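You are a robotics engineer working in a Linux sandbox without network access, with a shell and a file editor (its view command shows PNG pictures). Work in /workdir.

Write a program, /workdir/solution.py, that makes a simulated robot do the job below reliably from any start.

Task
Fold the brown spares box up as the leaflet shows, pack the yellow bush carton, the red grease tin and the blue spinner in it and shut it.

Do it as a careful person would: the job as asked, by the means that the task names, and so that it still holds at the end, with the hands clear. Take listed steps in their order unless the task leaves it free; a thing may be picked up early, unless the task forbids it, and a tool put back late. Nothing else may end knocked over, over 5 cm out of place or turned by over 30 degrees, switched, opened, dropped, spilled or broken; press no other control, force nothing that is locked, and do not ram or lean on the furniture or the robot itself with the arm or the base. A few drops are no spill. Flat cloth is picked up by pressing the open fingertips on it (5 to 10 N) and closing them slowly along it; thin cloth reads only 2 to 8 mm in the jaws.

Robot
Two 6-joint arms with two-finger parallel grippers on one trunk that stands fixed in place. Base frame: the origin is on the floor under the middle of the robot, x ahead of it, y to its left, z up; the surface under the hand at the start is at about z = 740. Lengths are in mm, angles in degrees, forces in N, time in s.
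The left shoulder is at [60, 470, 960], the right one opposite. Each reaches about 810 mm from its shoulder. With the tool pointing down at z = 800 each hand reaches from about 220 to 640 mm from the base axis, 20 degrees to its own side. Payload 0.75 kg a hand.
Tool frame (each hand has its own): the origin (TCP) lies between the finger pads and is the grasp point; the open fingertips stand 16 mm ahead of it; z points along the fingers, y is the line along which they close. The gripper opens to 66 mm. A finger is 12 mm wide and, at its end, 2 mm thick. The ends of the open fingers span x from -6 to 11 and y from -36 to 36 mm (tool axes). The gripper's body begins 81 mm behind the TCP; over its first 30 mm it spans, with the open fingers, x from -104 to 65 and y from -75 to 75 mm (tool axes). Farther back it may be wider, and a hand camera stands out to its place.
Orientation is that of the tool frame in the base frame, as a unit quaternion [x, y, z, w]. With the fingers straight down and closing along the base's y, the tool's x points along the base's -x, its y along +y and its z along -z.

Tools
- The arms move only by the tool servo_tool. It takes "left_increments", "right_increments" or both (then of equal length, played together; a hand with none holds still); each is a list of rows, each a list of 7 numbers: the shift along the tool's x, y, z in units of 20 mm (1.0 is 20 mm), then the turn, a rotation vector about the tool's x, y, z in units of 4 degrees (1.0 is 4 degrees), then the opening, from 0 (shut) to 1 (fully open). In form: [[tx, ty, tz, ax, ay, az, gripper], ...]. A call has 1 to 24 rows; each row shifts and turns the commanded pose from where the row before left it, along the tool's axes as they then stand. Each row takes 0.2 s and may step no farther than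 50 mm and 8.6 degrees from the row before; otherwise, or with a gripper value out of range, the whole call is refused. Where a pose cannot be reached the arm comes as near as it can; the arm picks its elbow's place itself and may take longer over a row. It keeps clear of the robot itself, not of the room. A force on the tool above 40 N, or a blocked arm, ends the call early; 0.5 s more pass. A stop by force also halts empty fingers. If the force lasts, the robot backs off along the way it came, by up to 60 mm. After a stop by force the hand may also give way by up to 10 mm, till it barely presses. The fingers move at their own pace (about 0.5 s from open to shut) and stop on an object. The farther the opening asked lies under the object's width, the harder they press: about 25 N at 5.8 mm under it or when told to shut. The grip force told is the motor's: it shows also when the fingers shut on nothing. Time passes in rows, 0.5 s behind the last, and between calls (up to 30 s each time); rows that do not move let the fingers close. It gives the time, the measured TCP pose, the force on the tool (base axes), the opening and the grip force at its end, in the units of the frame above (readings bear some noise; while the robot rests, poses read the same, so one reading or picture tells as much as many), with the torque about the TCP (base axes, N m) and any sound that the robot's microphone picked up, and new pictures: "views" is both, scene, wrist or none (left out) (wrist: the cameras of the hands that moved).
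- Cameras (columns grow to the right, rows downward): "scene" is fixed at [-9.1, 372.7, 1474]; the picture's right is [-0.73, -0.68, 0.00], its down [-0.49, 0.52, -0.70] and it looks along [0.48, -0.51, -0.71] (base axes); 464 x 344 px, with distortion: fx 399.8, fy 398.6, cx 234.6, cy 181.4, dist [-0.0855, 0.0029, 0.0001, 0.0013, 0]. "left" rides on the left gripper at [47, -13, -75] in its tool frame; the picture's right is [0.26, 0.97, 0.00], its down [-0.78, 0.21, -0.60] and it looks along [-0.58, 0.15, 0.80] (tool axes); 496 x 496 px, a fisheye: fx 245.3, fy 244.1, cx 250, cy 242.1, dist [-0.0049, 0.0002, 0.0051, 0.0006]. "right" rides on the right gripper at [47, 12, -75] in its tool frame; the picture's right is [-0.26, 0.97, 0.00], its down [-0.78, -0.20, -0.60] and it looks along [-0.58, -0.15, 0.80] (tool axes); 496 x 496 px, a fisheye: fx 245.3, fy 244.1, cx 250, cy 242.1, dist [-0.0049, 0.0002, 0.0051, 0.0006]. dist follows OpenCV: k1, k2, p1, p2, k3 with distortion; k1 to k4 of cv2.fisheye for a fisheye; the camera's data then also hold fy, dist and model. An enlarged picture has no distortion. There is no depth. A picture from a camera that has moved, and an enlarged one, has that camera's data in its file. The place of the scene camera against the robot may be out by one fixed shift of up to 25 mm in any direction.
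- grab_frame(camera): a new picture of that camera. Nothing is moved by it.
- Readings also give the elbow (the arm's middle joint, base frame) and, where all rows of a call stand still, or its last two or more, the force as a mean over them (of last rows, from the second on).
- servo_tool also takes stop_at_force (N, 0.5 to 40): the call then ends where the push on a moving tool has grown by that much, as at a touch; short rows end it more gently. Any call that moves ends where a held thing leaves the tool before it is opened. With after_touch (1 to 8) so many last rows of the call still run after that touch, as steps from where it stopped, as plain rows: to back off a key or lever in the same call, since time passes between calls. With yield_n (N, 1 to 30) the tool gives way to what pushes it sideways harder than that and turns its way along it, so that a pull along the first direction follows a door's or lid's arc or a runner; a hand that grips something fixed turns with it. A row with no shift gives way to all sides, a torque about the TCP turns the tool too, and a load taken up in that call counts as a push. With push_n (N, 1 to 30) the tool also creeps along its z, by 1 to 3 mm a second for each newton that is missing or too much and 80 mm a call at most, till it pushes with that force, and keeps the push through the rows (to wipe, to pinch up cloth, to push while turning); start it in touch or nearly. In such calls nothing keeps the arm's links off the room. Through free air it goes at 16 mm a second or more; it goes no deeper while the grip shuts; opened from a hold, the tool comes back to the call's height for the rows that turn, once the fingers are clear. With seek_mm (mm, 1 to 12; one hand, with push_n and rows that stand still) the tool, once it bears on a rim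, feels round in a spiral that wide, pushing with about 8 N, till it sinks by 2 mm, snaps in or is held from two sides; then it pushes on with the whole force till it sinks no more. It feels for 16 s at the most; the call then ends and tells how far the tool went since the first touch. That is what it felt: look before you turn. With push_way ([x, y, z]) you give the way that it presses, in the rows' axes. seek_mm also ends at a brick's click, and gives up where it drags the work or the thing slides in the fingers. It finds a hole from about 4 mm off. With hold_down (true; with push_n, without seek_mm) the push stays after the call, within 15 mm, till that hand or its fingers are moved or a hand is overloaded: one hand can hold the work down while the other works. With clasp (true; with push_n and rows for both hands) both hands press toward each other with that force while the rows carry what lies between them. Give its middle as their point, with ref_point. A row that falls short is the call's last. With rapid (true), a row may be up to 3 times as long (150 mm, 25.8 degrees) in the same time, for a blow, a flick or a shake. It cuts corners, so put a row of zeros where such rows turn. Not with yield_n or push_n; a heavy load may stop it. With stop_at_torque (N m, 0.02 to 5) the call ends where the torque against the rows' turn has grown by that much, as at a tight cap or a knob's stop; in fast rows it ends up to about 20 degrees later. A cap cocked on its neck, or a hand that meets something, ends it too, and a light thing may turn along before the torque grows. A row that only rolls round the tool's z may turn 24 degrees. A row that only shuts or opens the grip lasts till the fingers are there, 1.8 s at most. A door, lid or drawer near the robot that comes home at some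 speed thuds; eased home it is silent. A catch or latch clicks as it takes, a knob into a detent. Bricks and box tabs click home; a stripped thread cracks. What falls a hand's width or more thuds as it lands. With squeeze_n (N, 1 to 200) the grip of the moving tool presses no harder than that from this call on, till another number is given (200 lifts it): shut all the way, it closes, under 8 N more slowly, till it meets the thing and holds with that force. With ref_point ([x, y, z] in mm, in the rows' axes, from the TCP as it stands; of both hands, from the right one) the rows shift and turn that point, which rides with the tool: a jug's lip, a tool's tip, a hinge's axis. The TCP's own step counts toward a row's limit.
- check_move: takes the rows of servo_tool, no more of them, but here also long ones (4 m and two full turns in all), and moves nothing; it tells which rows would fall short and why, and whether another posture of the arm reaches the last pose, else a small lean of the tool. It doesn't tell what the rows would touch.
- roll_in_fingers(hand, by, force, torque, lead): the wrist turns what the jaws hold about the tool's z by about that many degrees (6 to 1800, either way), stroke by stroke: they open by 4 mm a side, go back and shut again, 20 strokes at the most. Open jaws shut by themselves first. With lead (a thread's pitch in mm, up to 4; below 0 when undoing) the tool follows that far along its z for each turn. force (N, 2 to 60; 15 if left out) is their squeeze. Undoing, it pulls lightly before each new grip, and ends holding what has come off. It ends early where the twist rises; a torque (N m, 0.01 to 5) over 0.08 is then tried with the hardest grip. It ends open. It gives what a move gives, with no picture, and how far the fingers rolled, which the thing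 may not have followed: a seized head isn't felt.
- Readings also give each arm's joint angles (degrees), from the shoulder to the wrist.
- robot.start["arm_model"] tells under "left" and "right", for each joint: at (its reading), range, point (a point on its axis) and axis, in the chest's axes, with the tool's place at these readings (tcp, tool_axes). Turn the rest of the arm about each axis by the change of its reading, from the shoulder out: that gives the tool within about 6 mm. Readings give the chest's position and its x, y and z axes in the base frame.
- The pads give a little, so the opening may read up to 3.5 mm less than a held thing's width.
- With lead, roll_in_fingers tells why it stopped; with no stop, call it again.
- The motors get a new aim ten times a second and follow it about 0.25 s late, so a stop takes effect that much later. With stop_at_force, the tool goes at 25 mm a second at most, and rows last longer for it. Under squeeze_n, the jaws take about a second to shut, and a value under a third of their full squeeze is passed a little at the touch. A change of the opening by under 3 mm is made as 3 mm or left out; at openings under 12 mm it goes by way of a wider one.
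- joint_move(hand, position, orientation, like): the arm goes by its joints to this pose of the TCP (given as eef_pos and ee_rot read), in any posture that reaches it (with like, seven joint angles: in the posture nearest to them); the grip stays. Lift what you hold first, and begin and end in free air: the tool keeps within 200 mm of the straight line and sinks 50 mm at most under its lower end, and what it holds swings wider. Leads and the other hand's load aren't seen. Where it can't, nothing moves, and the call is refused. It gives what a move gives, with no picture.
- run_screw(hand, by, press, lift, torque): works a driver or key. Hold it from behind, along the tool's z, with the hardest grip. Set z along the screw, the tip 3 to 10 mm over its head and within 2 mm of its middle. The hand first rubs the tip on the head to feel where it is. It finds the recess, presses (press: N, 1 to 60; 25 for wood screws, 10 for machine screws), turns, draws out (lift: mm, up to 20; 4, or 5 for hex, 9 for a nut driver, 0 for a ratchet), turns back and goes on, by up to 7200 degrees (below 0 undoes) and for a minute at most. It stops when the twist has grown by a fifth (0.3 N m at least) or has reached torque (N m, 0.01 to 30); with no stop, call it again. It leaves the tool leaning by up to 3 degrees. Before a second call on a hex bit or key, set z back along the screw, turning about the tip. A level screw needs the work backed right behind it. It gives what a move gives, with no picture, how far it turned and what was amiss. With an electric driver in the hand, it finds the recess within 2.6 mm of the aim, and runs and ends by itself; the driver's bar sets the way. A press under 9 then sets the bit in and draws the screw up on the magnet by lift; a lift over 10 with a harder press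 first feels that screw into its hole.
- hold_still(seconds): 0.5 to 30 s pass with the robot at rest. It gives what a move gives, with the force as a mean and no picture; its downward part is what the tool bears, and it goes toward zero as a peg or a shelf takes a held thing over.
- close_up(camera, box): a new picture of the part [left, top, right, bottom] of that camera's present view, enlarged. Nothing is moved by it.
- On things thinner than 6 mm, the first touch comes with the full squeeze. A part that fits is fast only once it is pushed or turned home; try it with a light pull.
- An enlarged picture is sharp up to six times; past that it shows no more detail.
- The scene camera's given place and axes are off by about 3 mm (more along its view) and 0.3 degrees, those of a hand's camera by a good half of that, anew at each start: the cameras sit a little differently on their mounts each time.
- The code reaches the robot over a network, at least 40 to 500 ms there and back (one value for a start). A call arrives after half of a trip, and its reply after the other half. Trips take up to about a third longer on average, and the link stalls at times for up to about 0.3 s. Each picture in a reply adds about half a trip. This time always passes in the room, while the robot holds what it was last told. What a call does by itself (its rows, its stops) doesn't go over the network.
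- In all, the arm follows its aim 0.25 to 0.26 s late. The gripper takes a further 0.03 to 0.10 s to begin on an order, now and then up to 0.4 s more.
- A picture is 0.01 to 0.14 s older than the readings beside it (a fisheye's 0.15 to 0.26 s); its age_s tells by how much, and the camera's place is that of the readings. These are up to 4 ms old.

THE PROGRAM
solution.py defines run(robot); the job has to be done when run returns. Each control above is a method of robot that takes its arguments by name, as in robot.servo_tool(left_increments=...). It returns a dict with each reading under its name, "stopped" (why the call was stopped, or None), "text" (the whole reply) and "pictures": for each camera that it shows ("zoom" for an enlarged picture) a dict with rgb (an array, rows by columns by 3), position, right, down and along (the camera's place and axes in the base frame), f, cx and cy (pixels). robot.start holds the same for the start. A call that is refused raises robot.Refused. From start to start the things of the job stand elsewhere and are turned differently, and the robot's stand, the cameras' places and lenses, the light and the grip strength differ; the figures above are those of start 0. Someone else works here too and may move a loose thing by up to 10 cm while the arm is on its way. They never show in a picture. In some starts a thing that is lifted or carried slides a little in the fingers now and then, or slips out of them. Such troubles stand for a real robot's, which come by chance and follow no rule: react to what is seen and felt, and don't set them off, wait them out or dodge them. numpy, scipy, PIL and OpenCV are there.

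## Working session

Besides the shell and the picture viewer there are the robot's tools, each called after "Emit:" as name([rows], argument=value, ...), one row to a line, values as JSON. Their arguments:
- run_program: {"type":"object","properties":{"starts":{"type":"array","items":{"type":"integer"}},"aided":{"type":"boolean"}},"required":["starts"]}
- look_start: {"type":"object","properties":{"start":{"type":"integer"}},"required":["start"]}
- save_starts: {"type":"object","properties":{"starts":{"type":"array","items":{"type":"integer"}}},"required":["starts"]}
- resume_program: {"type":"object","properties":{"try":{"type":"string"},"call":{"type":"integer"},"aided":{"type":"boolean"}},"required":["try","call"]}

Start 0 reads:
time: 0.0
left_eef_pos: [407.0, 257.8, 994.8]
left_ee_rot: [0.001, 1.0, 0.004, -0.007]
left_ft_force: [0.7, 0.8, -0.4]
left_torque: [-0.01, -0.03, -0.02]
left_finger_gap: 66.0
left_gripper_force: 0.1
left_joint angles: [31.5, 10.7, 0.0, 88.7, 0.0, 81.5, 31.3]
left_elbow: [157.1, 410.2, 1244.1]
right_eef_pos: [337.4, -100.7, 1021.5]
right_ee_rot: [-0.004, 1.0, -0.005, -0.005]
right_ft_force: [-0.4, 0.0, 0.3]
right_torque: [0.01, -0.06, -0.01]
right_finger_gap: 66.0
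right_gripper_force: 0.0
right_joint angles: [53.0, 21.4, 0.0, 67.9, 0.1, 91.6, 52.6]
right_elbow: [159.0, -338.0, 1217.9]
chest position: [0.1, -0.1, 960.1]
chest axes: [[1.0, 0.0004, 0.0], [-0.0004, 1.0, 0.0], [0.0, 0.0, 1.0]]
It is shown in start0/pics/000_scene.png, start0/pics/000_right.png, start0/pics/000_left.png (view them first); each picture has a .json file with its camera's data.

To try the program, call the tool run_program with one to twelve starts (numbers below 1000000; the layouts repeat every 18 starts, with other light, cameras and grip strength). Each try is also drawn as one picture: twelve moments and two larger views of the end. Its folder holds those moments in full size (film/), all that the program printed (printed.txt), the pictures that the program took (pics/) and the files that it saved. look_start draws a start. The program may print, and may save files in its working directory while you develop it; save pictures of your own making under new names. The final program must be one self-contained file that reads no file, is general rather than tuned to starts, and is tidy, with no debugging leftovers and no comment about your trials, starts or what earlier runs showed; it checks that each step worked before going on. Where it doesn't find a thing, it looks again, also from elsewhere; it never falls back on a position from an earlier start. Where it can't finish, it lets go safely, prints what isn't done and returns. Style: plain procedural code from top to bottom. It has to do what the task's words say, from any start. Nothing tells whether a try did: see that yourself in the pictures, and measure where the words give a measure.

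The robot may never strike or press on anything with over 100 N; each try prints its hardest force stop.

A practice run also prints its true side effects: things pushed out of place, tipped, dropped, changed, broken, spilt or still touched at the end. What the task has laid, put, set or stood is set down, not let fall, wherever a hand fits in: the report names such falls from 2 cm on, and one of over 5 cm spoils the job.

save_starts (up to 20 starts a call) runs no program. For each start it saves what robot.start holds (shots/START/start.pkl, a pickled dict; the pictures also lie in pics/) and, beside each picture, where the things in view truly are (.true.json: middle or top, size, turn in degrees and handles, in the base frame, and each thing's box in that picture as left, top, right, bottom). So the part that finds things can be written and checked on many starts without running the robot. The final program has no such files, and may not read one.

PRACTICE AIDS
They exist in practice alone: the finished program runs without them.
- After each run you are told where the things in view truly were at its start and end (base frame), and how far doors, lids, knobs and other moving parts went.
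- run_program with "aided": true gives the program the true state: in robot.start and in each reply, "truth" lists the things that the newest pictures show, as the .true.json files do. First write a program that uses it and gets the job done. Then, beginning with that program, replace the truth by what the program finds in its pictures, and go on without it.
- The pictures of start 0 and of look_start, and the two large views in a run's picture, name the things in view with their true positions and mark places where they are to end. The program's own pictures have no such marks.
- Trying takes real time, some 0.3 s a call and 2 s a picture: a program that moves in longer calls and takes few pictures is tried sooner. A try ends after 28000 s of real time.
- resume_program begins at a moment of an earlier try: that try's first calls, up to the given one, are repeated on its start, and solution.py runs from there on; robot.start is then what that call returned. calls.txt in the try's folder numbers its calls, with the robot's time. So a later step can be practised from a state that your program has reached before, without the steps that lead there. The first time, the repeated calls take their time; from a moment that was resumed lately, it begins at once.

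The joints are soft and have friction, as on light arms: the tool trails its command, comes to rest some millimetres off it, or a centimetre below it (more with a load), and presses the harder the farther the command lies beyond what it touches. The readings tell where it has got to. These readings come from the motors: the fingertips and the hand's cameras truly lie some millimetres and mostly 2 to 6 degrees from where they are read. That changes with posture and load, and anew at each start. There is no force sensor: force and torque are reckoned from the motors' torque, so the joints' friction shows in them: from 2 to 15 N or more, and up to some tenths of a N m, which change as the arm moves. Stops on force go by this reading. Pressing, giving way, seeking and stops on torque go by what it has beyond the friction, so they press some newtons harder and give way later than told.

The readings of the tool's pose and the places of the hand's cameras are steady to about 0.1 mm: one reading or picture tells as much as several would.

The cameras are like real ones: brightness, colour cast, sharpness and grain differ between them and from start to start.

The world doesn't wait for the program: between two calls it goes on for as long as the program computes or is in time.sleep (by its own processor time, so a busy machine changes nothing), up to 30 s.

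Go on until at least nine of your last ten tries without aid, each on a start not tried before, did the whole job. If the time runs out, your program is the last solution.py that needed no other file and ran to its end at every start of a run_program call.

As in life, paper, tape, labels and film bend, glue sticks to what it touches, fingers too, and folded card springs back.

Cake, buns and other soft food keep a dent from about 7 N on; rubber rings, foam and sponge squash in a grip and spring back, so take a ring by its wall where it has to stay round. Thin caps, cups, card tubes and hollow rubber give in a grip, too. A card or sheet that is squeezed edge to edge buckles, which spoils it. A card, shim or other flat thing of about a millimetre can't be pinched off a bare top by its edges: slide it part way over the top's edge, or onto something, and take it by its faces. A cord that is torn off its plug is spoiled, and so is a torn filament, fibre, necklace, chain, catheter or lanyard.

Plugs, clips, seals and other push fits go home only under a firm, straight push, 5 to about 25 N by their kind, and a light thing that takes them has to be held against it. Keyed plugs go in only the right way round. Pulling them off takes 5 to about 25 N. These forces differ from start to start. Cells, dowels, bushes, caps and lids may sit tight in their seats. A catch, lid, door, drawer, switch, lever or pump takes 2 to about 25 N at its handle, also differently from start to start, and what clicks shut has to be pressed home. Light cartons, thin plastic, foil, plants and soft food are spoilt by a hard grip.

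```bash
cd /workdir; ls -laR . | head -50; for f in start0/pics/*.json; do echo $f; cat $f; echo; done; nproc; free -g
```

```text
.:
total 16
drwxr-xr-x  4 agent agent 4096 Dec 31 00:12 .
drwxr-xr-x 22 root  root  4096 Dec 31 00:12 ..
drwxr-xr-x  2 agent agent 4096 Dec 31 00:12 pics
drwxr-xr-x  3 agent agent 4096 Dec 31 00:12 start0

./pics:
total 8
drwxr-xr-x 2 agent agent 4096 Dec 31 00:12 .
drwxr-xr-x 4 agent agent 4096 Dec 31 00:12 ..

./start0:
total 12
drwxr-xr-x 3 agent agent 4096 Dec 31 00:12 .
drwxr-xr-x 4 agent agent 4096 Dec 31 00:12 ..
drwxr-xr-x 2 agent agent 4096 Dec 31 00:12 pics

./start0/pics:
total 1024
drwxr-xr-x 2 agent agent   4096 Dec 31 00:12 .
drwxr-xr-x 3 agent agent   4096 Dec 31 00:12 ..
-rw-r--r-- 1 agent agent    272 Jan  1  1970 000_left.json
-rw-r--r-- 1 agent agent 403752 Jan  1  1970 000_left.png
-rw-r--r-- 1 agent agent    273 Jan  1  1970 000_right.json
-rw-r--r-- 1 agent agent 356809 Jan  1  1970 000_right.png
-rw-r--r-- 1 agent agent    271 Jan  1  1970 000_scene.json
-rw-r--r-- 1 agent agent 261237 Jan  1  1970 000_scene.png
start0/pics/000_left.json
{"position": [360.4, 245.2, 1070.7], "right": [-0.2553, 0.9667, 0.0123], "down": [0.7842, 0.1997, 0.5875], "along": [0.5655, 0.1597, -0.8091], "f": 245.3, "cx": 250.0, "cy": 242.1, "fy": 244.1, "dist": [-0.0049, 0.0002, 0.0051, 0.0006], "model": "fisheye", "age_s": 0.195}
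start0/pics/000_right.json
{"position": [290.7, -89.1, 1096.1], "right": [0.2481, 0.9686, -0.0133], "down": [0.7841, -0.1928, 0.5901], "along": [0.569, -0.1568, -0.8073], "f": 245.3, "cx": 250.0, "cy": 242.1, "fy": 244.1, "dist": [-0.0049, 0.0002, 0.0051, 0.0006], "model": "fisheye", "age_s": 0.191}
start0/pics/000_scene.json
{"position": [-9.1, 372.7, 1474.0], "right": [-0.7288, -0.6847, 0.0], "down": [-0.4886, 0.52, -0.7007], "along": [0.4798, -0.5106, -0.7135], "f": 399.8, "cx": 234.6, "cy": 181.4, "fy": 398.6, "dist": [-0.0855, 0.0029, 0.0001, 0.0013, 0], "model": "radial", "age_s": 0.12}
2
               total        used        free      shared  buff/cache   available
Mem:               3           0           3           0           0           3
Swap:              0           0           0
```

View /workdir/start0/pics/000_scene.png

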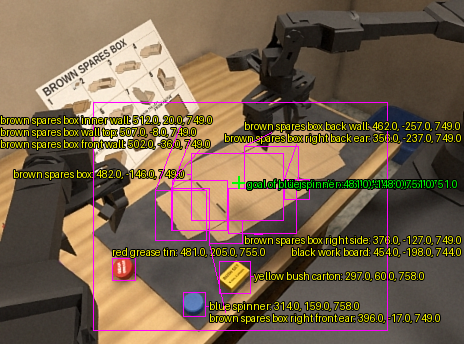

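View /workdir/start0/pics/000_right.png

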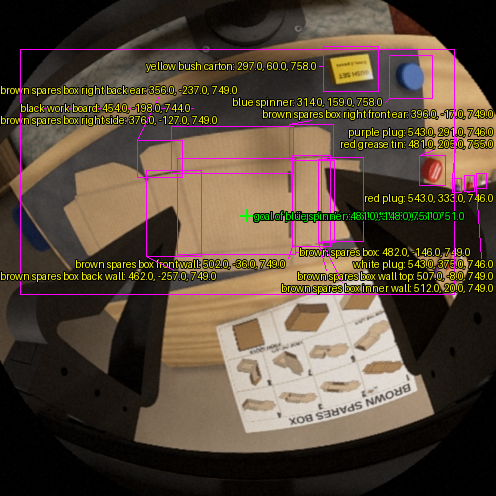

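View /workdir/start0/pics/000_left.png

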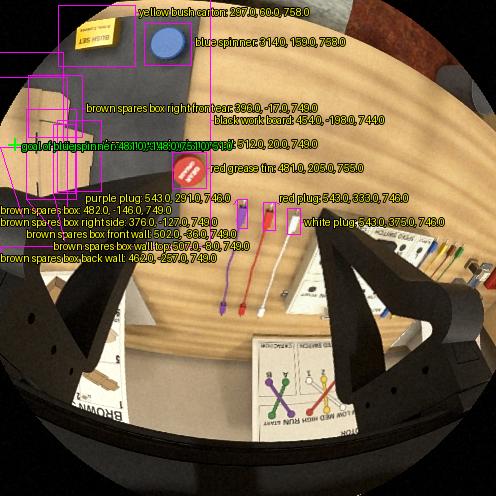

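Emit:
save_starts(starts=[0,1,2,3,4,5,6,7,8,9,10,11,12,13,14,15,16,17])

```text
shots/0: start.pkl, pics/000_scene.true.json, pics/000_right.true.json, pics/000_left.true.json
shots/1: start.pkl, pics/000_scene.true.json, pics/000_right.true.json, pics/000_left.true.json
shots/2: start.pkl, pics/000_scene.true.json, pics/000_right.true.json, pics/000_left.true.json
shots/3: start.pkl, pics/000_scene.true.json, pics/000_right.true.json, pics/000_left.true.json
shots/4: start.pkl, pics/000_scene.true.json, pics/000_right.true.json, pics/000_left.true.json
shots/5: start.pkl, pics/000_scene.true.json, pics/000_right.true.json, pics/000_left.true.json
shots/6: start.pkl, pics/000_scene.true.json, pics/000_right.true.json, pics/000_left.true.json
shots/7: start.pkl, pics/000_scene.true.json, pics/000_right.true.json, pics/000_left.true.json
shots/8: start.pkl, pics/000_scene.true.json, pics/000_right.true.json, pics/000_left.true.json
shots/9: start.pkl, pics/000_scene.true.json, pics/000_right.true.json, pics/000_left.true.json
shots/10: start.pkl, pics/000_scene.true.json, pics/000_right.true.json, pics/000_left.true.json
shots/11: start.pkl, pics/000_scene.true.json, pics/000_right.true.json, pics/000_left.true.json
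shots/12: start.pkl, pics/000_scene.true.json, pics/000_right.true.json, pics/000_left.true.json
shots/13: start.pkl, pics/000_scene.true.json, pics/000_right.true.json, pics/000_left.true.json
shots/14: start.pkl, pics/000_scene.true.json, pics/000_right.true.json, pics/000_left.true.json
shots/15: start.pkl, pics/000_scene.true.json, pics/000_right.true.json, pics/000_left.true.json
shots/16: start.pkl, pics/000_scene.true.json, pics/000_right.true.json, pics/000_left.true.json
shots/17: start.pkl, pics/000_scene.true.json, pics/000_right.true.json, pics/000_left.true.json
```

```bash
cd /workdir; ls -R shots/0; cat shots/0/pics/000_scene.true.json; echo; python3 -c "
import pickle
d=pickle.load(open('shots/0/start.pkl','rb'))
for k,v in d.items():
    if k=='pictures':
        for c,p in v.items(): print(c,{a:(b if a!='rgb' else b.shape) for a,b in p.items()})
    else: print(k,v)
"; python3 --version; pip list 2>/dev/null
```

```text
shots/0:
pics
start.pkl

shots/0/pics:
000_left.json
000_left.png
000_left.true.json
000_right.json
000_right.png
000_right.true.json
000_scene.json
000_scene.png
000_scene.true.json
{"time_s": 0.0, "things": [{"name": "brown spares box", "centre": [482.0, -146.0, 749.0], "size": [163.0, 173.0, 3.0], "yaw": 170.0, "tilt": 0, "foot_top_z": [748.0, 751.0], "box": [191, 153, 283, 220]}, {"name": "yellow bush carton", "centre": [297.0, 60.0, 758.0], "size": [56.0, 36.0, 20.0], "yaw": -88.0, "tilt": 0, "foot_top_z": [748.0, 768.0], "box": [219, 261, 250, 293]}, {"name": "brown spares box inside", "top": [481.0, -148.0, 751.0], "size": [136.0, 136.0], "yaw": 170.0}, {"name": "red grease tin", "centre": [481.0, 205.0, 755.0], "size": [44.0, 44.0, 20.0], "yaw": -33.0, "tilt": 15, "foot_top_z": [737.0, 773.0], "box": [112, 258, 135, 280]}, {"name":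 "blue spinner", "centre": [314.0, 159.0, 758.0], "size": [42.0, 42.0, 20.0], "yaw": -101.0, "tilt": 0, "foot_top_z": [748.0, 768.0], "box": [183, 292, 205, 316]}, {"name": "brown spares box right side", "centre": [376.0, -127.0, 749.0], "moves": "turns", "axis": [0.18, 0.98, 0.0], "pivot": [401.0, -132.0, 749.0], "now": -0.0, "shut_open": [90.0, 0.0], "box": [228, 188, 296, 233]}, {"name": "purple plug", "centre": [543.0, 291.0, 746.0], "size": [12.0, 12.0, 50.0], "yaw": 90.0, "tilt": 90, "foot_top_z": [740.0, 752.0]}, {"name": "brown spares box right front ear", "centre": [396.0, -17.0, 749.0], "handles": [[405.0, 5.0, 749.0]], "moves": "turns", "axis": [0.98, -0.18, 0.0], "pivot": [390.0, -45.0, 749.0], "now": -0.0, "shut_open": [90.0, 0.0], "box": [209, 220, 242, 243]}, {"name": "red plug", "centre": [543.0, 333.0, 746.0], "size": [12.0, 12.0, 50.0], "yaw": 90.0, "tilt": 90, "foot_top_z": [740.0, 752.0]}, {"name": "white plug", "centre": [543.0, 375.0, 746.0], "size": [12.0, 12.0, 50.0], "yaw": 90.0, "tilt": 90, "foot_top_z": [740.0, 752.0]}, {"name": "brown spares box right back ear", "centre": [356.0, -237.0, 749.0], "handles": [[357.0, -260.0, 749.0]], "moves": "turns", "axis": [-0.98, 0.18, 0.0], "pivot": [361.0, -209.0, 749.0], "now": 0.0, "shut_open": [90.0, 0.0], "box": [284, 179, 309, 199]}, {"name": "black work board", "centre": [454.0, -198.0, 744.0], "size": [780.0, 350.0, 8.0], "yaw": -89.0, "tilt": 0, "foot_top_z": [740.0, 748.0], "box": [93, 102, 387, 330]}, {"name": "brown spares box front wall", "centre": [502.0, -36.0, 749.0], "moves": "turns", "axis": [0.98, -0.18, 0.0], "pivot": [497.0, -61.0, 749.0], "now": -0.0, "shut_open": [90.0, 0.0], "box": [172, 180, 227, 230]}, {"name": "brown spares box wall top", "centre": [507.0, -8.0, 749.0], "moves": "turns",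 "axis": [0.98, -0.18, 0.0], "pivot": [506.0, -11.0, 749.0], "now": 0.0, "shut_open": [90.0, 0.0], "box": [171, 188, 209, 230]}, {"name": "brown spares box back wall", "centre": [462.0, -257.0, 749.0], "moves": "turns", "axis": [-0.98, 0.18, 0.0], "pivot": [466.0, -232.0, 749.0], "now": -0.0, "shut_open": [90.0, 0.0], "box": [244, 146, 298, 188]}, {"name": "brown spares box inner wall", "centre": [512.0, 20.0, 749.0], "handles": [[515.0, 37.0, 749.0]], "moves": "turns", "axis": [0.98, -0.18, 0.0], "pivot": [507.0, -4.0, 749.0], "now": 0.0, "shut_open": [90.0, 0.0], "box": [155, 190, 206, 240]}]}
stopped None
text time: 0.0
left_eef_pos: [407.0, 257.8, 994.8]
left_ee_rot: [0.001, 1.0, 0.004, -0.007]
left_ft_force: [0.7, 0.8, -0.4]
left_torque: [-0.01, -0.03, -0.02]
left_finger_gap: 66.0
left_gripper_force: 0.1
left_joint angles: [31.5, 10.7, 0.0, 88.7, 0.0, 81.5, 31.3]
left_elbow: [157.1, 410.2, 1244.1]
right_eef_pos: [337.4, -100.7, 1021.5]
right_ee_rot: [-0.004, 1.0, -0.005, -0.005]
right_ft_force: [-0.4, 0.0, 0.3]
right_torque: [0.01, -0.06, -0.01]
right_finger_gap: 66.0
right_gripper_force: 0.0
right_joint angles: [53.0, 21.4, 0.0, 67.9, 0.1, 91.6, 52.6]
right_elbow: [159.0, -338.0, 1217.9]
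chest position: [0.1, -0.1, 960.1]
chest axes: [[1.0, 0.0004, 0.0], [-0.0004, 1.0, 0.0], [0.0, 0.0, 1.0]]
time 0.0
left_eef_pos [407.0, 257.8, 994.8]
left_ee_rot [0.001, 1.0, 0.004, -0.007]
left_ft_force [0.7, 0.8, -0.4]
left_torque [-0.01, -0.03, -0.02]
left_finger_gap 66.0
left_gripper_force 0.1
left_joint angles [31.5, 10.7, 0.0, 88.7, 0.0, 81.5, 31.3]
left_elbow [157.1, 410.2, 1244.1]
right_eef_pos [337.4, -100.7, 1021.5]
right_ee_rot [-0.004, 1.0, -0.005, -0.005]
right_ft_force [-0.4, 0.0, 0.3]
right_torque [0.01, -0.06, -0.01]
right_finger_gap 66.0
right_gripper_force 0.0
right_joint angles [53.0, 21.4, 0.0, 67.9, 0.1, 91.6, 52.6]
right_elbow [159.0, -338.0, 1217.9]
chest position [0.1, -0.1, 960.1]
chest axes [[1.0, 0.0004, 0.0], [-0.0004, 1.0, 0.0], [0.0, 0.0, 1.0]]
scene {'position': array([  -9.1,  372.7, 1474. ]), 'right': array([-0.7288, -0.6847,  0.    ]), 'down': array([-0.4886,  0.52  , -0.7007]), 'along': array([ 0.4798, -0.5106, -0.7135]), 'f': 399.8, 'cx': 234.6, 'cy': 181.4, 'fy': 398.6, 'dist': array([-0.0855,  0.0029,  0.0001,  0.0013,  0.    ]), 'model': 'radial', 'age_s': 0.12, 'rgb': (344, 464, 3)}
right {'position': array([ 290.7,  -89.1, 1096.1]), 'right': array([ 0.2481,  0.9686, -0.0133]), 'down': array([ 0.7841, -0.1928,  0.5901]), 'along': array([ 0.569 , -0.1568, -0.8073]), 'f': 245.3, 'cx': 250.0, 'cy': 242.1, 'fy': 244.1, 'dist': array([-0.0049,  0.0002,  0.0051,  0.0006]), 'model': 'fisheye', 'age_s': 0.191, 'rgb': (496, 496, 3)}
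left {'position': array([ 360.4,  245.2, 1070.7]), 'right': array([-0.2553,  0.9667,  0.0123]), 'down': array([0.7842, 0.1997, 0.5875]), 'along': array([ 0.5655,  0.1597, -0.8091]), 'f': 245.3, 'cx': 250.0, 'cy': 242.1, 'fy': 244.1, 'dist': array([-0.0049,  0.0002,  0.0051,  0.0006]), 'model': 'fisheye', 'age_s': 0.195, 'rgb': (496, 496, 3)}
arm_model {'left': {'at': [31.46, 10.68, 0.0, 88.74, -0.02, 81.53, 31.32], 'range': [[-175.0, 175.0], [-104.0, 70.0], [0.0, 0.0], [2.0, 178.0], [-175.0, 175.0], [-105.0, 126.0], [-175.0, 175.0]], 'point': [[60.0, 470.0, -48.0], [60.0, 470.0, 0.0], [60.0, 470.0, 0.0], [157.4, 410.4, 283.8], [325.7, 307.5, 251.0], [409.8, 256.0, 234.6], [408.3, 256.9, 129.9]], 'axis': [[0.0, 0.0, -1.0], [0.5219, 0.853, 0.0], [0.0, 0.0, 0.0], [0.5219, 0.853, 0.0], [-0.8415, 0.5148, 0.1638], [0.5219, 0.853, 0.0003], [0.014, -0.009, 0.9999]], 'slides': [False, False, False, False, False, False, False], 'tcp': [407.1, 257.8, 34.9], 'tool_axes': [[-0.9999, 0.0016, 0.0132], [0.0017, 1.0, 0.0089], [-0.0132, 0.009, -0.9999]]}, 'right': {'at': [53.03, 21.38, 0.0, 67.95, 0.14, 91.57, 52.58], 'range': [[-175.0, 175.0], [-104.0, 70.0], [0.0, 0.0], [2.0, 178.0], [-175.0, 175.0], [-105.0, 126.0], [-175.0, 175.0]], 'point': [[60.0, -470.0, -48.0], [60.0, -470.0, 0.0], [60.0, -470.0, 0.0], [159.1, -338.3, 257.7], [279.4, -178.6, 260.0], [339.5, -98.7, 261.2], [338.4, -99.8, 156.5]], 'axis': [[0.0, 0.0, 1.0], [-0.7989, 0.6014, 0.0], [0.0, 0.0, 0.0], [-0.7989, 0.6014, 0.0], [0.6014, 0.7989, 0.0118], [-0.7989, 0.6014, 0.0025], [-0.0113, -0.0109, -0.9999]], 'slides': [False, False, False, False, False, False, False], 'tcp': [337.4, -100.9, 61.5], 'tool_axes': [[-0.9999, -0.007, 0.0106], [-0.0071, 0.9999, -0.0108], [-0.0105, -0.0109, -0.9999]]}}
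Python 3.13.15
```

```bash
cd /workdir; cat > mont.py <<'E'
import pickle, numpy as np, cv2
from PIL import Image
ims=[]
for s in range(18):
    d=pickle.load(open(f'shots/{s}/start.pkl','rb'))
    im=d['pictures']['scene']['rgb'].copy()
    cv2.putText(im,str(s),(5,20),0,0.7,(255,255,0),2)
    ims.append(im)
for k in range(2):
    a=np.vstack([np.hstack(ims[k*9+r*3:k*9+r*3+3]) for r in range(3)])
    Image.fromarray(a).save(f'm{k}.png')
E
python3 mont.py; python3 -c "
import json
for s in range(18):
    T={}
    for c in ['scene','left','right']:
        for t in json.load(open(f'shots/{s}/pics/000_{c}.true.json'))['things']: T[t['name']]=t
    print('--',s)
    for n,t in T.items():
        if 'plug' in n: continue
        if s>1 and 'moves' in t and 'lid' not in n: continue
        print('  ',n,{k:v for k,v in t.items() if k not in('name','box')})
"
```

```text
-- 0
   brown spares box {'centre': [482.0, -146.0, 749.0], 'size': [163.0, 173.0, 3.0], 'yaw': 170.0, 'tilt': 0, 'foot_top_z': [748.0, 751.0]}
   yellow bush carton {'centre': [297.0, 60.0, 758.0], 'size': [56.0, 36.0, 20.0], 'yaw': -88.0, 'tilt': 0, 'foot_top_z': [748.0, 768.0]}
   brown spares box inside {'top': [481.0, -148.0, 751.0], 'size': [136.0, 136.0], 'yaw': 170.0}
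   red grease tin {'centre': [481.0, 205.0, 755.0], 'size': [44.0, 44.0, 20.0], 'yaw': -33.0, 'tilt': 15, 'foot_top_z': [737.0, 773.0]}
   blue spinner {'centre': [314.0, 159.0, 758.0], 'size': [42.0, 42.0, 20.0], 'yaw': -101.0, 'tilt': 0, 'foot_top_z': [748.0, 768.0]}
   brown spares box right side {'centre': [376.0, -127.0, 749.0], 'moves': 'turns', 'axis': [0.18, 0.98, 0.0], 'pivot': [401.0, -132.0, 749.0], 'now': -0.0, 'shut_open': [90.0, 0.0]}
   brown spares box right front ear {'centre': [396.0, -17.0, 749.0], 'handles': [[405.0, 5.0, 749.0]], 'moves': 'turns', 'axis': [0.98, -0.18, 0.0], 'pivot': [390.0, -45.0, 749.0], 'now': -0.0, 'shut_open': [90.0, 0.0]}
   brown spares box right back ear {'centre': [356.0, -237.0, 749.0], 'handles': [[357.0, -260.0, 749.0]], 'moves': 'turns', 'axis': [-0.98, 0.18, 0.0], 'pivot': [361.0, -209.0, 749.0], 'now': 0.0, 'shut_open': [90.0, 0.0]}
   black work board {'centre': [454.0, -198.0, 744.0], 'size': [780.0, 350.0, 8.0], 'yaw': -89.0, 'tilt': 0, 'foot_top_z': [740.0, 748.0]}
   brown spares box front wall {'centre': [502.0, -36.0, 749.0], 'moves': 'turns', 'axis': [0.98, -0.18, 0.0], 'pivot': [497.0, -61.0, 749.0], 'now': -0.0, 'shut_open': [90.0, 0.0]}
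   brown spares box wall top {'centre': [507.0, -8.0, 749.0], 'moves': 'turns', 'axis': [0.98, -0.18, 0.0], 'pivot': [506.0, -11.0, 749.0], 'now': 0.0, 'shut_open': [90.0, 0.0]}
   brown spares box back wall {'centre': [462.0, -257.0, 749.0], 'moves': 'turns', 'axis': [-0.98, 0.18, 0.0], 'pivot': [466.0, -232.0, 749.0], 'now': -0.0, 'shut_open': [90.0, 0.0]}
   brown spares box inner wall {'centre': [512.0, 20.0, 749.0], 'handles': [[515.0, 37.0, 749.0]], 'moves': 'turns', 'axis': [0.98, -0.18, 0.0], 'pivot': [507.0, -4.0, 749.0], 'now': 0.0, 'shut_open': [90.0, 0.0]}
-- 1
   brown spares box {'centre': [444.0, -206.0, 749.0], 'size': [163.0, 173.0, 3.0], 'yaw': 180.0, 'tilt': 0, 'foot_top_z': [748.0, 751.0]}
   yellow bush carton {'centre': [610.0, 48.0, 758.0], 'size': [56.0, 36.0, 20.0], 'yaw': -142.0, 'tilt': 0, 'foot_top_z': [748.0, 768.0]}
   brown spares box inside {'top': [444.0, -208.0, 751.0], 'size': [136.0, 136.0], 'yaw': 180.0}
   red grease tin {'centre': [434.0, 106.0, 758.0], 'size': [44.0, 44.0, 20.0], 'yaw': -144.0, 'tilt': 0, 'foot_top_z': [748.0, 768.0]}
   blue spinner {'centre': [320.0, 90.0, 758.0], 'size': [42.0, 42.0, 20.0], 'yaw': -81.0, 'tilt': 0, 'foot_top_z': [748.0, 768.0]}
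   brown spares box right front ear {'centre': [338.0, -93.0, 749.0], 'handles': [[342.0, -70.0, 749.0]], 'moves': 'turns', 'axis': [1.0, -0.01, 0.0], 'pivot': [337.0, -122.0, 749.0], 'now': -0.0, 'shut_open': [90.0, 0.0]}
   brown spares box right side {'centre': [337.0, -206.0, 749.0], 'moves': 'turns', 'axis': [0.01, 1.0, 0.0], 'pivot': [363.0, -206.0, 749.0], 'now': -0.0, 'shut_open': [90.0, 0.0]}
   brown spares box front wall {'centre': [445.0, -94.0, 749.0], 'moves': 'turns', 'axis': [1.0, -0.01, 0.0], 'pivot': [445.0, -120.0, 749.0], 'now': -0.0, 'shut_open': [90.0, 0.0]}
   brown spares box inner wall {'centre': [445.0, -37.0, 749.0], 'handles': [[446.0, -19.0, 749.0]], 'moves': 'turns', 'axis': [1.0, -0.01, 0.0], 'pivot': [445.0, -62.0, 749.0], 'now': 0.0, 'shut_open': [90.0, 0.0]}
   brown spares box wall top {'centre': [445.0, -65.0, 749.0], 'moves': 'turns', 'axis': [1.0, -0.01, 0.0], 'pivot': [445.0, -69.0, 749.0], 'now': -0.0, 'shut_open': [90.0, 0.0]}
   brown spares box right back ear {'centre': [337.0, -317.0, 749.0], 'handles': [[341.0, -339.0, 749.0]], 'moves': 'turns', 'axis': [-1.0, 0.01, 0.0], 'pivot': [336.0, -289.0, 749.0], 'now': 0.0, 'shut_open': [90.0, 0.0]}
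   black work board {'centre': [444.0, -253.0, 744.0], 'size': [780.0, 350.0, 8.0], 'yaw': -90.0, 'tilt': 0, 'foot_top_z': [740.0, 748.0]}
   brown spares box back wall {'centre': [444.0, -318.0, 749.0], 'moves': 'turns', 'axis': [-1.0, 0.01, 0.0], 'pivot': [444.0, -293.0, 749.0], 'now': -0.0, 'shut_open': [90.0, 0.0]}
   brown spares box left front ear {'centre': [552.0, -94.0, 749.0], 'handles': [[542.0, -72.0, 749.0]], 'moves': 'turns', 'axis': [1.0, -0.01, 0.0], 'pivot': [553.0, -124.0, 749.0], 'now': -0.0, 'shut_open': [90.0, 0.0]}
   brown spares box left side {'centre': [552.0, -207.0, 749.0], 'moves': 'turns', 'axis': [-0.01, -1.0, 0.0], 'pivot': [526.0, -207.0, 749.0], 'now': -0.0, 'shut_open': [90.0, 0.0]}
-- 2
   brown spares box {'centre': [493.0, -263.0, 749.0], 'size': [163.0, 173.0, 3.0], 'yaw': -180.0, 'tilt': 0, 'foot_top_z': [748.0, 751.0]}
   yellow bush carton {'centre': [503.0, -4.0, 758.0], 'size': [56.0, 36.0, 20.0], 'yaw': 1.0, 'tilt': 0, 'foot_top_z': [748.0, 768.0]}
   brown spares box inside {'top': [493.0, -265.0, 751.0], 'size': [136.0, 136.0], 'yaw': -180.0}
   red grease tin {'centre': [467.0, 133.0, 758.0], 'size': [44.0, 44.0, 20.0], 'yaw': 124.0, 'tilt': 0, 'foot_top_z': [748.0, 768.0]}
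   blue spinner {'centre': [300.0, 7.0, 758.0], 'size': [42.0, 42.0, 20.0], 'yaw': 158.0, 'tilt': 0, 'foot_top_z': [748.0, 768.0]}
   black work board {'centre': [449.0, -239.0, 744.0], 'size': [780.0, 350.0, 8.0], 'yaw': -88.0, 'tilt': 0, 'foot_top_z': [740.0, 748.0]}
-- 3
   brown spares box {'centre': [456.0, -78.0, 749.0], 'size': [163.0, 173.0, 3.0], 'yaw': 180.0, 'tilt': 0, 'foot_top_z': [748.0, 751.0]}
   yellow bush carton {'centre': [607.0, 166.0, 758.0], 'size': [56.0, 36.0, 20.0], 'yaw': 176.0, 'tilt': 0, 'foot_top_z': [748.0, 768.0]}
   brown spares box inside {'top': [456.0, -79.0, 751.0], 'size': [136.0, 136.0], 'yaw': 180.0}
   red grease tin {'centre': [542.0, 183.0, 758.0], 'size': [44.0, 44.0, 20.0], 'yaw': 178.0, 'tilt': 0, 'foot_top_z': [748.0, 768.0]}
   blue spinner {'centre': [352.0, 223.0, 758.0], 'size': [42.0, 42.0, 20.0], 'yaw': 139.0, 'tilt': 0, 'foot_top_z': [748.0, 768.0]}
   black work board {'centre': [456.0, -124.0, 744.0], 'size': [780.0, 350.0, 8.0], 'yaw': -90.0, 'tilt': 0, 'foot_top_z': [740.0, 748.0]}
   brown spares box right lid wing {'centre': [359.0, -300.0, 749.0], 'handles': [[344.0, -312.0, 749.0]], 'moves': 'turns', 'axis': [0.0, 1.0, 0.0], 'pivot': [379.0, -297.0, 749.0], 'now': 0.0, 'shut_open': [90.0, 0.0]}
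-- 4
   brown spares box {'centre': [457.0, -78.0, 749.0], 'size': [163.0, 173.0, 3.0], 'yaw': 179.0, 'tilt': 0, 'foot_top_z': [748.0, 751.0]}
   yellow bush carton {'centre': [623.0, 227.0, 758.0], 'size': [56.0, 36.0, 20.0], 'yaw': 3.0, 'tilt': 0, 'foot_top_z': [748.0, 768.0]}
   brown spares box inside {'top': [457.0, -79.0, 751.0], 'size': [136.0, 136.0], 'yaw': 179.0}
   red grease tin {'centre': [438.0, 184.0, 758.0], 'size': [44.0, 44.0, 20.0], 'yaw': 123.0, 'tilt': 0, 'foot_top_z': [748.0, 768.0]}
   blue spinner {'centre': [319.0, 104.0, 758.0], 'size': [42.0, 42.0, 20.0], 'yaw': 116.0, 'tilt': 0, 'foot_top_z': [748.0, 768.0]}
   black work board {'centre': [456.0, -124.0, 744.0], 'size': [780.0, 350.0, 8.0], 'yaw': -91.0, 'tilt': 0, 'foot_top_z': [740.0, 748.0]}
   brown spares box right lid wing {'centre': [358.0, -299.0, 749.0], 'handles': [[343.0, -311.0, 749.0]], 'moves': 'turns', 'axis': [0.01, 1.0, 0.0], 'pivot': [378.0, -296.0, 749.0], 'now': 0.0, 'shut_open': [90.0, 0.0]}
   brown spares box lid {'centre': [455.0, -297.0, 749.0], 'moves': 'turns', 'axis': [-1.0, 0.01, 0.0], 'pivot': [456.0, -215.0, 749.0], 'now': 0.0, 'shut_open': [90.0, 0.0]}
-- 5
   brown spares box {'centre': [398.0, -147.0, 749.0], 'size': [163.0, 173.0, 3.0], 'yaw': 179.0, 'tilt': 0, 'foot_top_z': [748.0, 751.0]}
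   yellow bush carton {'centre': [379.0, 84.0, 758.0], 'size': [56.0, 36.0, 20.0], 'yaw': 4.0, 'tilt': 0, 'foot_top_z': [748.0, 768.0]}
   brown spares box inside {'top': [398.0, -149.0, 751.0], 'size': [136.0, 136.0], 'yaw': 179.0}
   red grease tin {'centre': [523.0, 62.0, 758.0], 'size': [44.0, 44.0, 20.0], 'yaw': -131.0, 'tilt': 0, 'foot_top_z': [748.0, 768.0]}
   blue spinner {'centre': [372.0, 201.0, 757.0], 'size': [42.0, 42.0, 20.0], 'yaw': 38.0, 'tilt': 23, 'foot_top_z': [737.0, 778.0]}
   black work board {'centre': [397.0, -194.0, 744.0], 'size': [780.0, 350.0, 8.0], 'yaw': -91.0, 'tilt': 0, 'foot_top_z': [740.0, 748.0]}
-- 6
   brown spares box {'centre': [418.0, -44.0, 749.0], 'size': [163.0, 173.0, 3.0], 'yaw': 179.0, 'tilt': 0, 'foot_top_z': [748.0, 751.0]}
   yellow bush carton {'centre': [287.0, 175.0, 758.0], 'size': [56.0, 36.0, 20.0], 'yaw': 8.0, 'tilt': 0, 'foot_top_z': [748.0, 768.0]}
   brown spares box inside {'top': [418.0, -46.0, 751.0], 'size': [136.0, 136.0], 'yaw': 179.0}
   red grease tin {'centre': [419.0, 208.0, 758.0], 'size': [44.0, 44.0, 20.0], 'yaw': 13.0, 'tilt': 0, 'foot_top_z': [748.0, 768.0]}
   blue spinner {'centre': [423.0, 275.0, 758.0], 'size': [42.0, 42.0, 20.0], 'yaw': -170.0, 'tilt': 0, 'foot_top_z': [748.0, 768.0]}
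   black work board {'centre': [417.0, -91.0, 744.0], 'size': [780.0, 350.0, 8.0], 'yaw': -91.0, 'tilt': 0, 'foot_top_z': [740.0, 748.0]}
   brown spares box right lid wing {'centre': [317.0, -264.0, 749.0], 'handles': [[301.0, -276.0, 749.0]], 'moves': 'turns', 'axis': [0.02, 1.0, 0.0], 'pivot': [337.0, -262.0, 749.0], 'now': 0.0, 'shut_open': [90.0, 0.0]}
   brown spares box lid {'centre': [414.0, -263.0, 749.0], 'moves': 'turns', 'axis': [-1.0, 0.02, 0.0], 'pivot': [415.0, -181.0, 749.0], 'now': 0.0, 'shut_open': [90.0, 0.0]}
-- 7
   brown spares box {'centre': [412.0, -138.0, 749.0], 'size': [163.0, 173.0, 3.0], 'yaw': 179.0, 'tilt': 0, 'foot_top_z': [748.0, 751.0]}
   yellow bush carton {'centre': [554.0, 187.0, 758.0], 'size': [56.0, 36.0, 20.0], 'yaw': 159.0, 'tilt': 0, 'foot_top_z': [748.0, 768.0]}
   brown spares box inside {'top': [412.0, -139.0, 751.0], 'size': [136.0, 136.0], 'yaw': 179.0}
   red grease tin {'centre': [396.0, 172.0, 758.0], 'size': [44.0, 44.0, 20.0], 'yaw': 46.0, 'tilt': 0, 'foot_top_z': [748.0, 768.0]}
   blue spinner {'centre': [527.0, 52.0, 758.0], 'size': [42.0, 42.0, 20.0], 'yaw': -45.0, 'tilt': 0, 'foot_top_z': [748.0, 768.0]}
   black work board {'centre': [411.0, -184.0, 744.0], 'size': [780.0, 350.0, 8.0], 'yaw': -91.0, 'tilt': 0, 'foot_top_z': [740.0, 748.0]}
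-- 8
   brown spares box {'centre': [432.0, -125.0, 749.0], 'size': [163.0, 173.0, 3.0], 'yaw': -177.0, 'tilt': 0, 'foot_top_z': [748.0, 751.0]}
   yellow bush carton {'centre': [617.0, 204.0, 758.0], 'size': [56.0, 36.0, 20.0], 'yaw': -54.0, 'tilt': 0, 'foot_top_z': [748.0, 768.0]}
   brown spares box inside {'top': [432.0, -126.0, 751.0], 'size': [136.0, 136.0], 'yaw': -177.0}
   red grease tin {'centre': [352.0, 255.0, 755.0], 'size': [44.0, 44.0, 20.0], 'yaw': -31.0, 'tilt': 15, 'foot_top_z': [737.0, 772.0]}
   blue spinner {'centre': [336.0, 170.0, 758.0], 'size': [42.0, 42.0, 20.0], 'yaw': -18.0, 'tilt': 0, 'foot_top_z': [748.0, 768.0]}
   black work board {'centre': [455.0, -150.0, 744.0], 'size': [780.0, 350.0, 8.0], 'yaw': -91.0, 'tilt': 0, 'foot_top_z': [740.0, 748.0]}
-- 9
   brown spares box {'centre': [445.0, -80.0, 749.0], 'size': [163.0, 173.0, 3.0], 'yaw': -179.0, 'tilt': 0, 'foot_top_z': [748.0, 751.0]}
   yellow bush carton {'centre': [550.0, 176.0, 758.0], 'size': [56.0, 36.0, 20.0], 'yaw': -97.0, 'tilt': 0, 'foot_top_z': [748.0, 768.0]}
   brown spares box inside {'top': [445.0, -81.0, 751.0], 'size': [136.0, 136.0], 'yaw': -179.0}
   red grease tin {'centre': [492.0, 177.0, 758.0], 'size': [44.0, 44.0, 20.0], 'yaw': -4.0, 'tilt': 0, 'foot_top_z': [748.0, 768.0]}
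   blue spinner {'centre': [298.0, 150.0, 758.0], 'size': [42.0, 42.0, 20.0], 'yaw': -31.0, 'tilt': 0, 'foot_top_z': [748.0, 768.0]}
   black work board {'centre': [445.0, -126.0, 744.0], 'size': [780.0, 350.0, 8.0], 'yaw': -89.0, 'tilt': 0, 'foot_top_z': [740.0, 748.0]}
   brown spares box right lid wing {'centre': [351.0, -304.0, 749.0], 'handles': [[336.0, -316.0, 749.0]], 'moves': 'turns', 'axis': [-0.01, 1.0, 0.0], 'pivot': [371.0, -300.0, 749.0], 'now': 0.0, 'shut_open': [90.0, 0.0]}
-- 10
   brown spares box {'centre': [352.0, -103.0, 749.0], 'size': [163.0, 173.0, 3.0], 'yaw': 180.0, 'tilt': 0, 'foot_top_z': [748.0, 751.0]}
   yellow bush carton {'centre': [511.0, 118.0, 758.0], 'size': [56.0, 36.0, 20.0], 'yaw': 90.0, 'tilt': 0, 'foot_top_z': [748.0, 768.0]}
   brown spares box inside {'top': [352.0, -105.0, 751.0], 'size': [136.0, 136.0], 'yaw': 180.0}
   red grease tin {'centre': [347.0, 226.0, 758.0], 'size': [44.0, 44.0, 20.0], 'yaw': 41.0, 'tilt': 0, 'foot_top_z': [748.0, 768.0]}
   blue spinner {'centre': [492.0, 247.0, 756.0], 'size': [42.0, 42.0, 20.0], 'yaw': 11.0, 'tilt': 19, 'foot_top_z': [739.0, 773.0]}
   black work board {'centre': [352.0, -150.0, 744.0], 'size': [780.0, 350.0, 8.0], 'yaw': -90.0, 'tilt': 0, 'foot_top_z': [740.0, 748.0]}
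-- 11
   brown spares box {'centre': [402.0, -103.0, 749.0], 'size': [163.0, 173.0, 3.0], 'yaw': -180.0, 'tilt': 0, 'foot_top_z': [748.0, 751.0]}
   yellow bush carton {'centre': [435.0, 186.0, 758.0], 'size': [56.0, 36.0, 20.0], 'yaw': -17.0, 'tilt': 0, 'foot_top_z': [748.0, 768.0]}
   brown spares box inside {'top': [402.0, -105.0, 751.0], 'size': [136.0, 136.0], 'yaw': -180.0}
   red grease tin {'centre': [329.0, 254.0, 755.0], 'size': [44.0, 44.0, 20.0], 'yaw': -84.0, 'tilt': 14, 'foot_top_z': [739.0, 770.0]}
   blue spinner {'centre': [360.0, 171.0, 758.0], 'size': [42.0, 42.0, 20.0], 'yaw': -111.0, 'tilt': 0, 'foot_top_z': [748.0, 768.0]}
   black work board {'centre': [402.0, -150.0, 744.0], 'size': [780.0, 350.0, 8.0], 'yaw': -90.0, 'tilt': 0, 'foot_top_z': [740.0, 748.0]}
-- 12
   brown spares box {'centre': [365.0, -147.0, 749.0], 'size': [163.0, 173.0, 3.0], 'yaw': 179.0, 'tilt': 0, 'foot_top_z': [748.0, 751.0]}
   yellow bush carton {'centre': [513.0, 110.0, 758.0], 'size': [56.0, 36.0, 20.0], 'yaw': 100.0, 'tilt': 0, 'foot_top_z': [748.0, 768.0]}
   brown spares box inside {'top': [365.0, -149.0, 751.0], 'size': [136.0, 136.0], 'yaw': 179.0}
   red grease tin {'centre': [408.0, 173.0, 758.0], 'size': [44.0, 44.0, 20.0], 'yaw': -112.0, 'tilt': 0, 'foot_top_z': [748.0, 768.0]}
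   blue spinner {'centre': [311.0, 127.0, 758.0], 'size': [42.0, 42.0, 20.0], 'yaw': -105.0, 'tilt': 0, 'foot_top_z': [748.0, 768.0]}
   black work board {'centre': [364.0, -194.0, 744.0], 'size': [780.0, 350.0, 8.0], 'yaw': -91.0, 'tilt': 0, 'foot_top_z': [740.0, 748.0]}
-- 13
   brown spares box {'centre': [417.0, -46.0, 749.0], 'size': [163.0, 173.0, 3.0], 'yaw': 179.0, 'tilt': 0, 'foot_top_z': [748.0, 751.0]}
   yellow bush carton {'centre': [491.0, 203.0, 758.0], 'size': [56.0, 36.0, 20.0], 'yaw': 45.0, 'tilt': 0, 'foot_top_z': [748.0, 768.0]}
   brown spares box inside {'top': [417.0, -48.0, 751.0], 'size': [136.0, 136.0], 'yaw': 179.0}
   red grease tin {'centre': [307.0, 148.0, 758.0], 'size': [44.0, 44.0, 20.0], 'yaw': -29.0, 'tilt': 0, 'foot_top_z': [748.0, 768.0]}
   blue spinner {'centre': [351.0, 270.0, 758.0], 'size': [42.0, 42.0, 20.0], 'yaw': -152.0, 'tilt': 0, 'foot_top_z': [748.0, 768.0]}
   black work board {'centre': [416.0, -93.0, 744.0], 'size': [780.0, 350.0, 8.0], 'yaw': -91.0, 'tilt': 0, 'foot_top_z': [740.0, 748.0]}
   brown spares box right lid wing {'centre': [316.0, -266.0, 749.0], 'handles': [[300.0, -278.0, 749.0]], 'moves': 'turns', 'axis': [0.02, 1.0, 0.0], 'pivot': [335.0, -264.0, 749.0], 'now': 0.0, 'shut_open': [90.0, 0.0]}
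-- 14
   brown spares box {'centre': [404.0, -55.0, 749.0], 'size': [163.0, 173.0, 3.0], 'yaw': -179.0, 'tilt': 0, 'foot_top_z': [748.0, 751.0]}
   yellow bush carton {'centre': [549.0, 270.0, 758.0], 'size': [56.0, 36.0, 20.0], 'yaw': 12.0, 'tilt': 0, 'foot_top_z': [748.0, 768.0]}
   brown spares box inside {'top': [404.0, -57.0, 751.0], 'size': [136.0, 136.0], 'yaw': -179.0}
   red grease tin {'centre': [482.0, 282.0, 758.0], 'size': [44.0, 44.0, 20.0], 'yaw': 2.0, 'tilt': 0, 'foot_top_z': [748.0, 768.0]}
   blue spinner {'centre': [545.0, 166.0, 758.0], 'size': [42.0, 42.0, 20.0], 'yaw': 18.0, 'tilt': 0, 'foot_top_z': [748.0, 768.0]}
   black work board {'centre': [405.0, -102.0, 744.0], 'size': [780.0, 350.0, 8.0], 'yaw': -89.0, 'tilt': 0, 'foot_top_z': [740.0, 748.0]}
-- 15
   brown spares box {'centre': [470.0, -138.0, 749.0], 'size': [163.0, 173.0, 3.0], 'yaw': -180.0, 'tilt': 0, 'foot_top_z': [748.0, 751.0]}
   yellow bush carton {'centre': [329.0, 201.0, 758.0], 'size': [56.0, 36.0, 20.0], 'yaw': 33.0, 'tilt': 0, 'foot_top_z': [748.0, 768.0]}
   brown spares box inside {'top': [470.0, -139.0, 751.0], 'size': [136.0, 136.0], 'yaw': -180.0}
   red grease tin {'centre': [562.0, 153.0, 758.0], 'size': [44.0, 44.0, 20.0], 'yaw': -78.0, 'tilt': 0, 'foot_top_z': [748.0, 768.0]}
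   blue spinner {'centre': [383.0, 93.0, 758.0], 'size': [42.0, 42.0, 20.0], 'yaw': 30.0, 'tilt': 0, 'foot_top_z': [748.0, 768.0]}
   black work board {'centre': [470.0, -184.0, 744.0], 'size': [780.0, 350.0, 8.0], 'yaw': -90.0, 'tilt': 0, 'foot_top_z': [740.0, 748.0]}
   brown spares box right lid wing {'centre': [374.0, -361.0, 749.0], 'handles': [[359.0, -372.0, 749.0]], 'moves': 'turns', 'axis': [0.0, 1.0, 0.0], 'pivot': [394.0, -357.0, 749.0], 'now': 0.0, 'shut_open': [90.0, 0.0]}
-- 16
   brown spares box {'centre': [401.0, -91.0, 749.0], 'size': [163.0, 173.0, 3.0], 'yaw': -179.0, 'tilt': 0, 'foot_top_z': [748.0, 751.0]}
   yellow bush carton {'centre': [538.0, 190.0, 758.0], 'size': [56.0, 36.0, 20.0], 'yaw': 15.0, 'tilt': 0, 'foot_top_z': [748.0, 768.0]}
   brown spares box inside {'top': [401.0, -93.0, 751.0], 'size': [136.0, 136.0], 'yaw': -179.0}
   red grease tin {'centre': [350.0, 255.0, 757.0], 'size': [44.0, 44.0, 20.0], 'yaw': 146.0, 'tilt': 23, 'foot_top_z': [736.0, 778.0]}
   blue spinner {'centre': [407.0, 146.0, 758.0], 'size': [42.0, 42.0, 20.0], 'yaw': 151.0, 'tilt': 0, 'foot_top_z': [748.0, 768.0]}
   black work board {'centre': [402.0, -138.0, 744.0], 'size': [780.0, 350.0, 8.0], 'yaw': -89.0, 'tilt': 0, 'foot_top_z': [740.0, 748.0]}
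-- 17
   brown spares box {'centre': [395.0, -148.0, 749.0], 'size': [163.0, 173.0, 3.0], 'yaw': -179.0, 'tilt': 0, 'foot_top_z': [748.0, 751.0]}
   yellow bush carton {'centre': [385.0, 131.0, 758.0], 'size': [56.0, 36.0, 20.0], 'yaw': 24.0, 'tilt': 0, 'foot_top_z': [748.0, 768.0]}
   brown spares box inside {'top': [395.0, -149.0, 751.0], 'size': [136.0, 136.0], 'yaw': -179.0}
   red grease tin {'centre': [509.0, 39.0, 758.0], 'size': [44.0, 44.0, 20.0], 'yaw': 162.0, 'tilt': 0, 'foot_top_z': [748.0, 768.0]}
   blue spinner {'centre': [282.0, 26.0, 758.0], 'size': [42.0, 42.0, 20.0], 'yaw': 111.0, 'tilt': 0, 'foot_top_z': [748.0, 768.0]}
   black work board {'centre': [396.0, -194.0, 744.0], 'size': [780.0, 350.0, 8.0], 'yaw': -89.0, 'tilt': 0, 'foot_top_z': [740.0, 748.0]}
   brown spares box lid {'centre': [398.0, -367.0, 749.0], 'moves': 'turns', 'axis': [-1.0, -0.01, 0.0], 'pivot': [397.0, -285.0, 749.0], 'now': 0.0, 'shut_open': [90.0, 0.0]}
```

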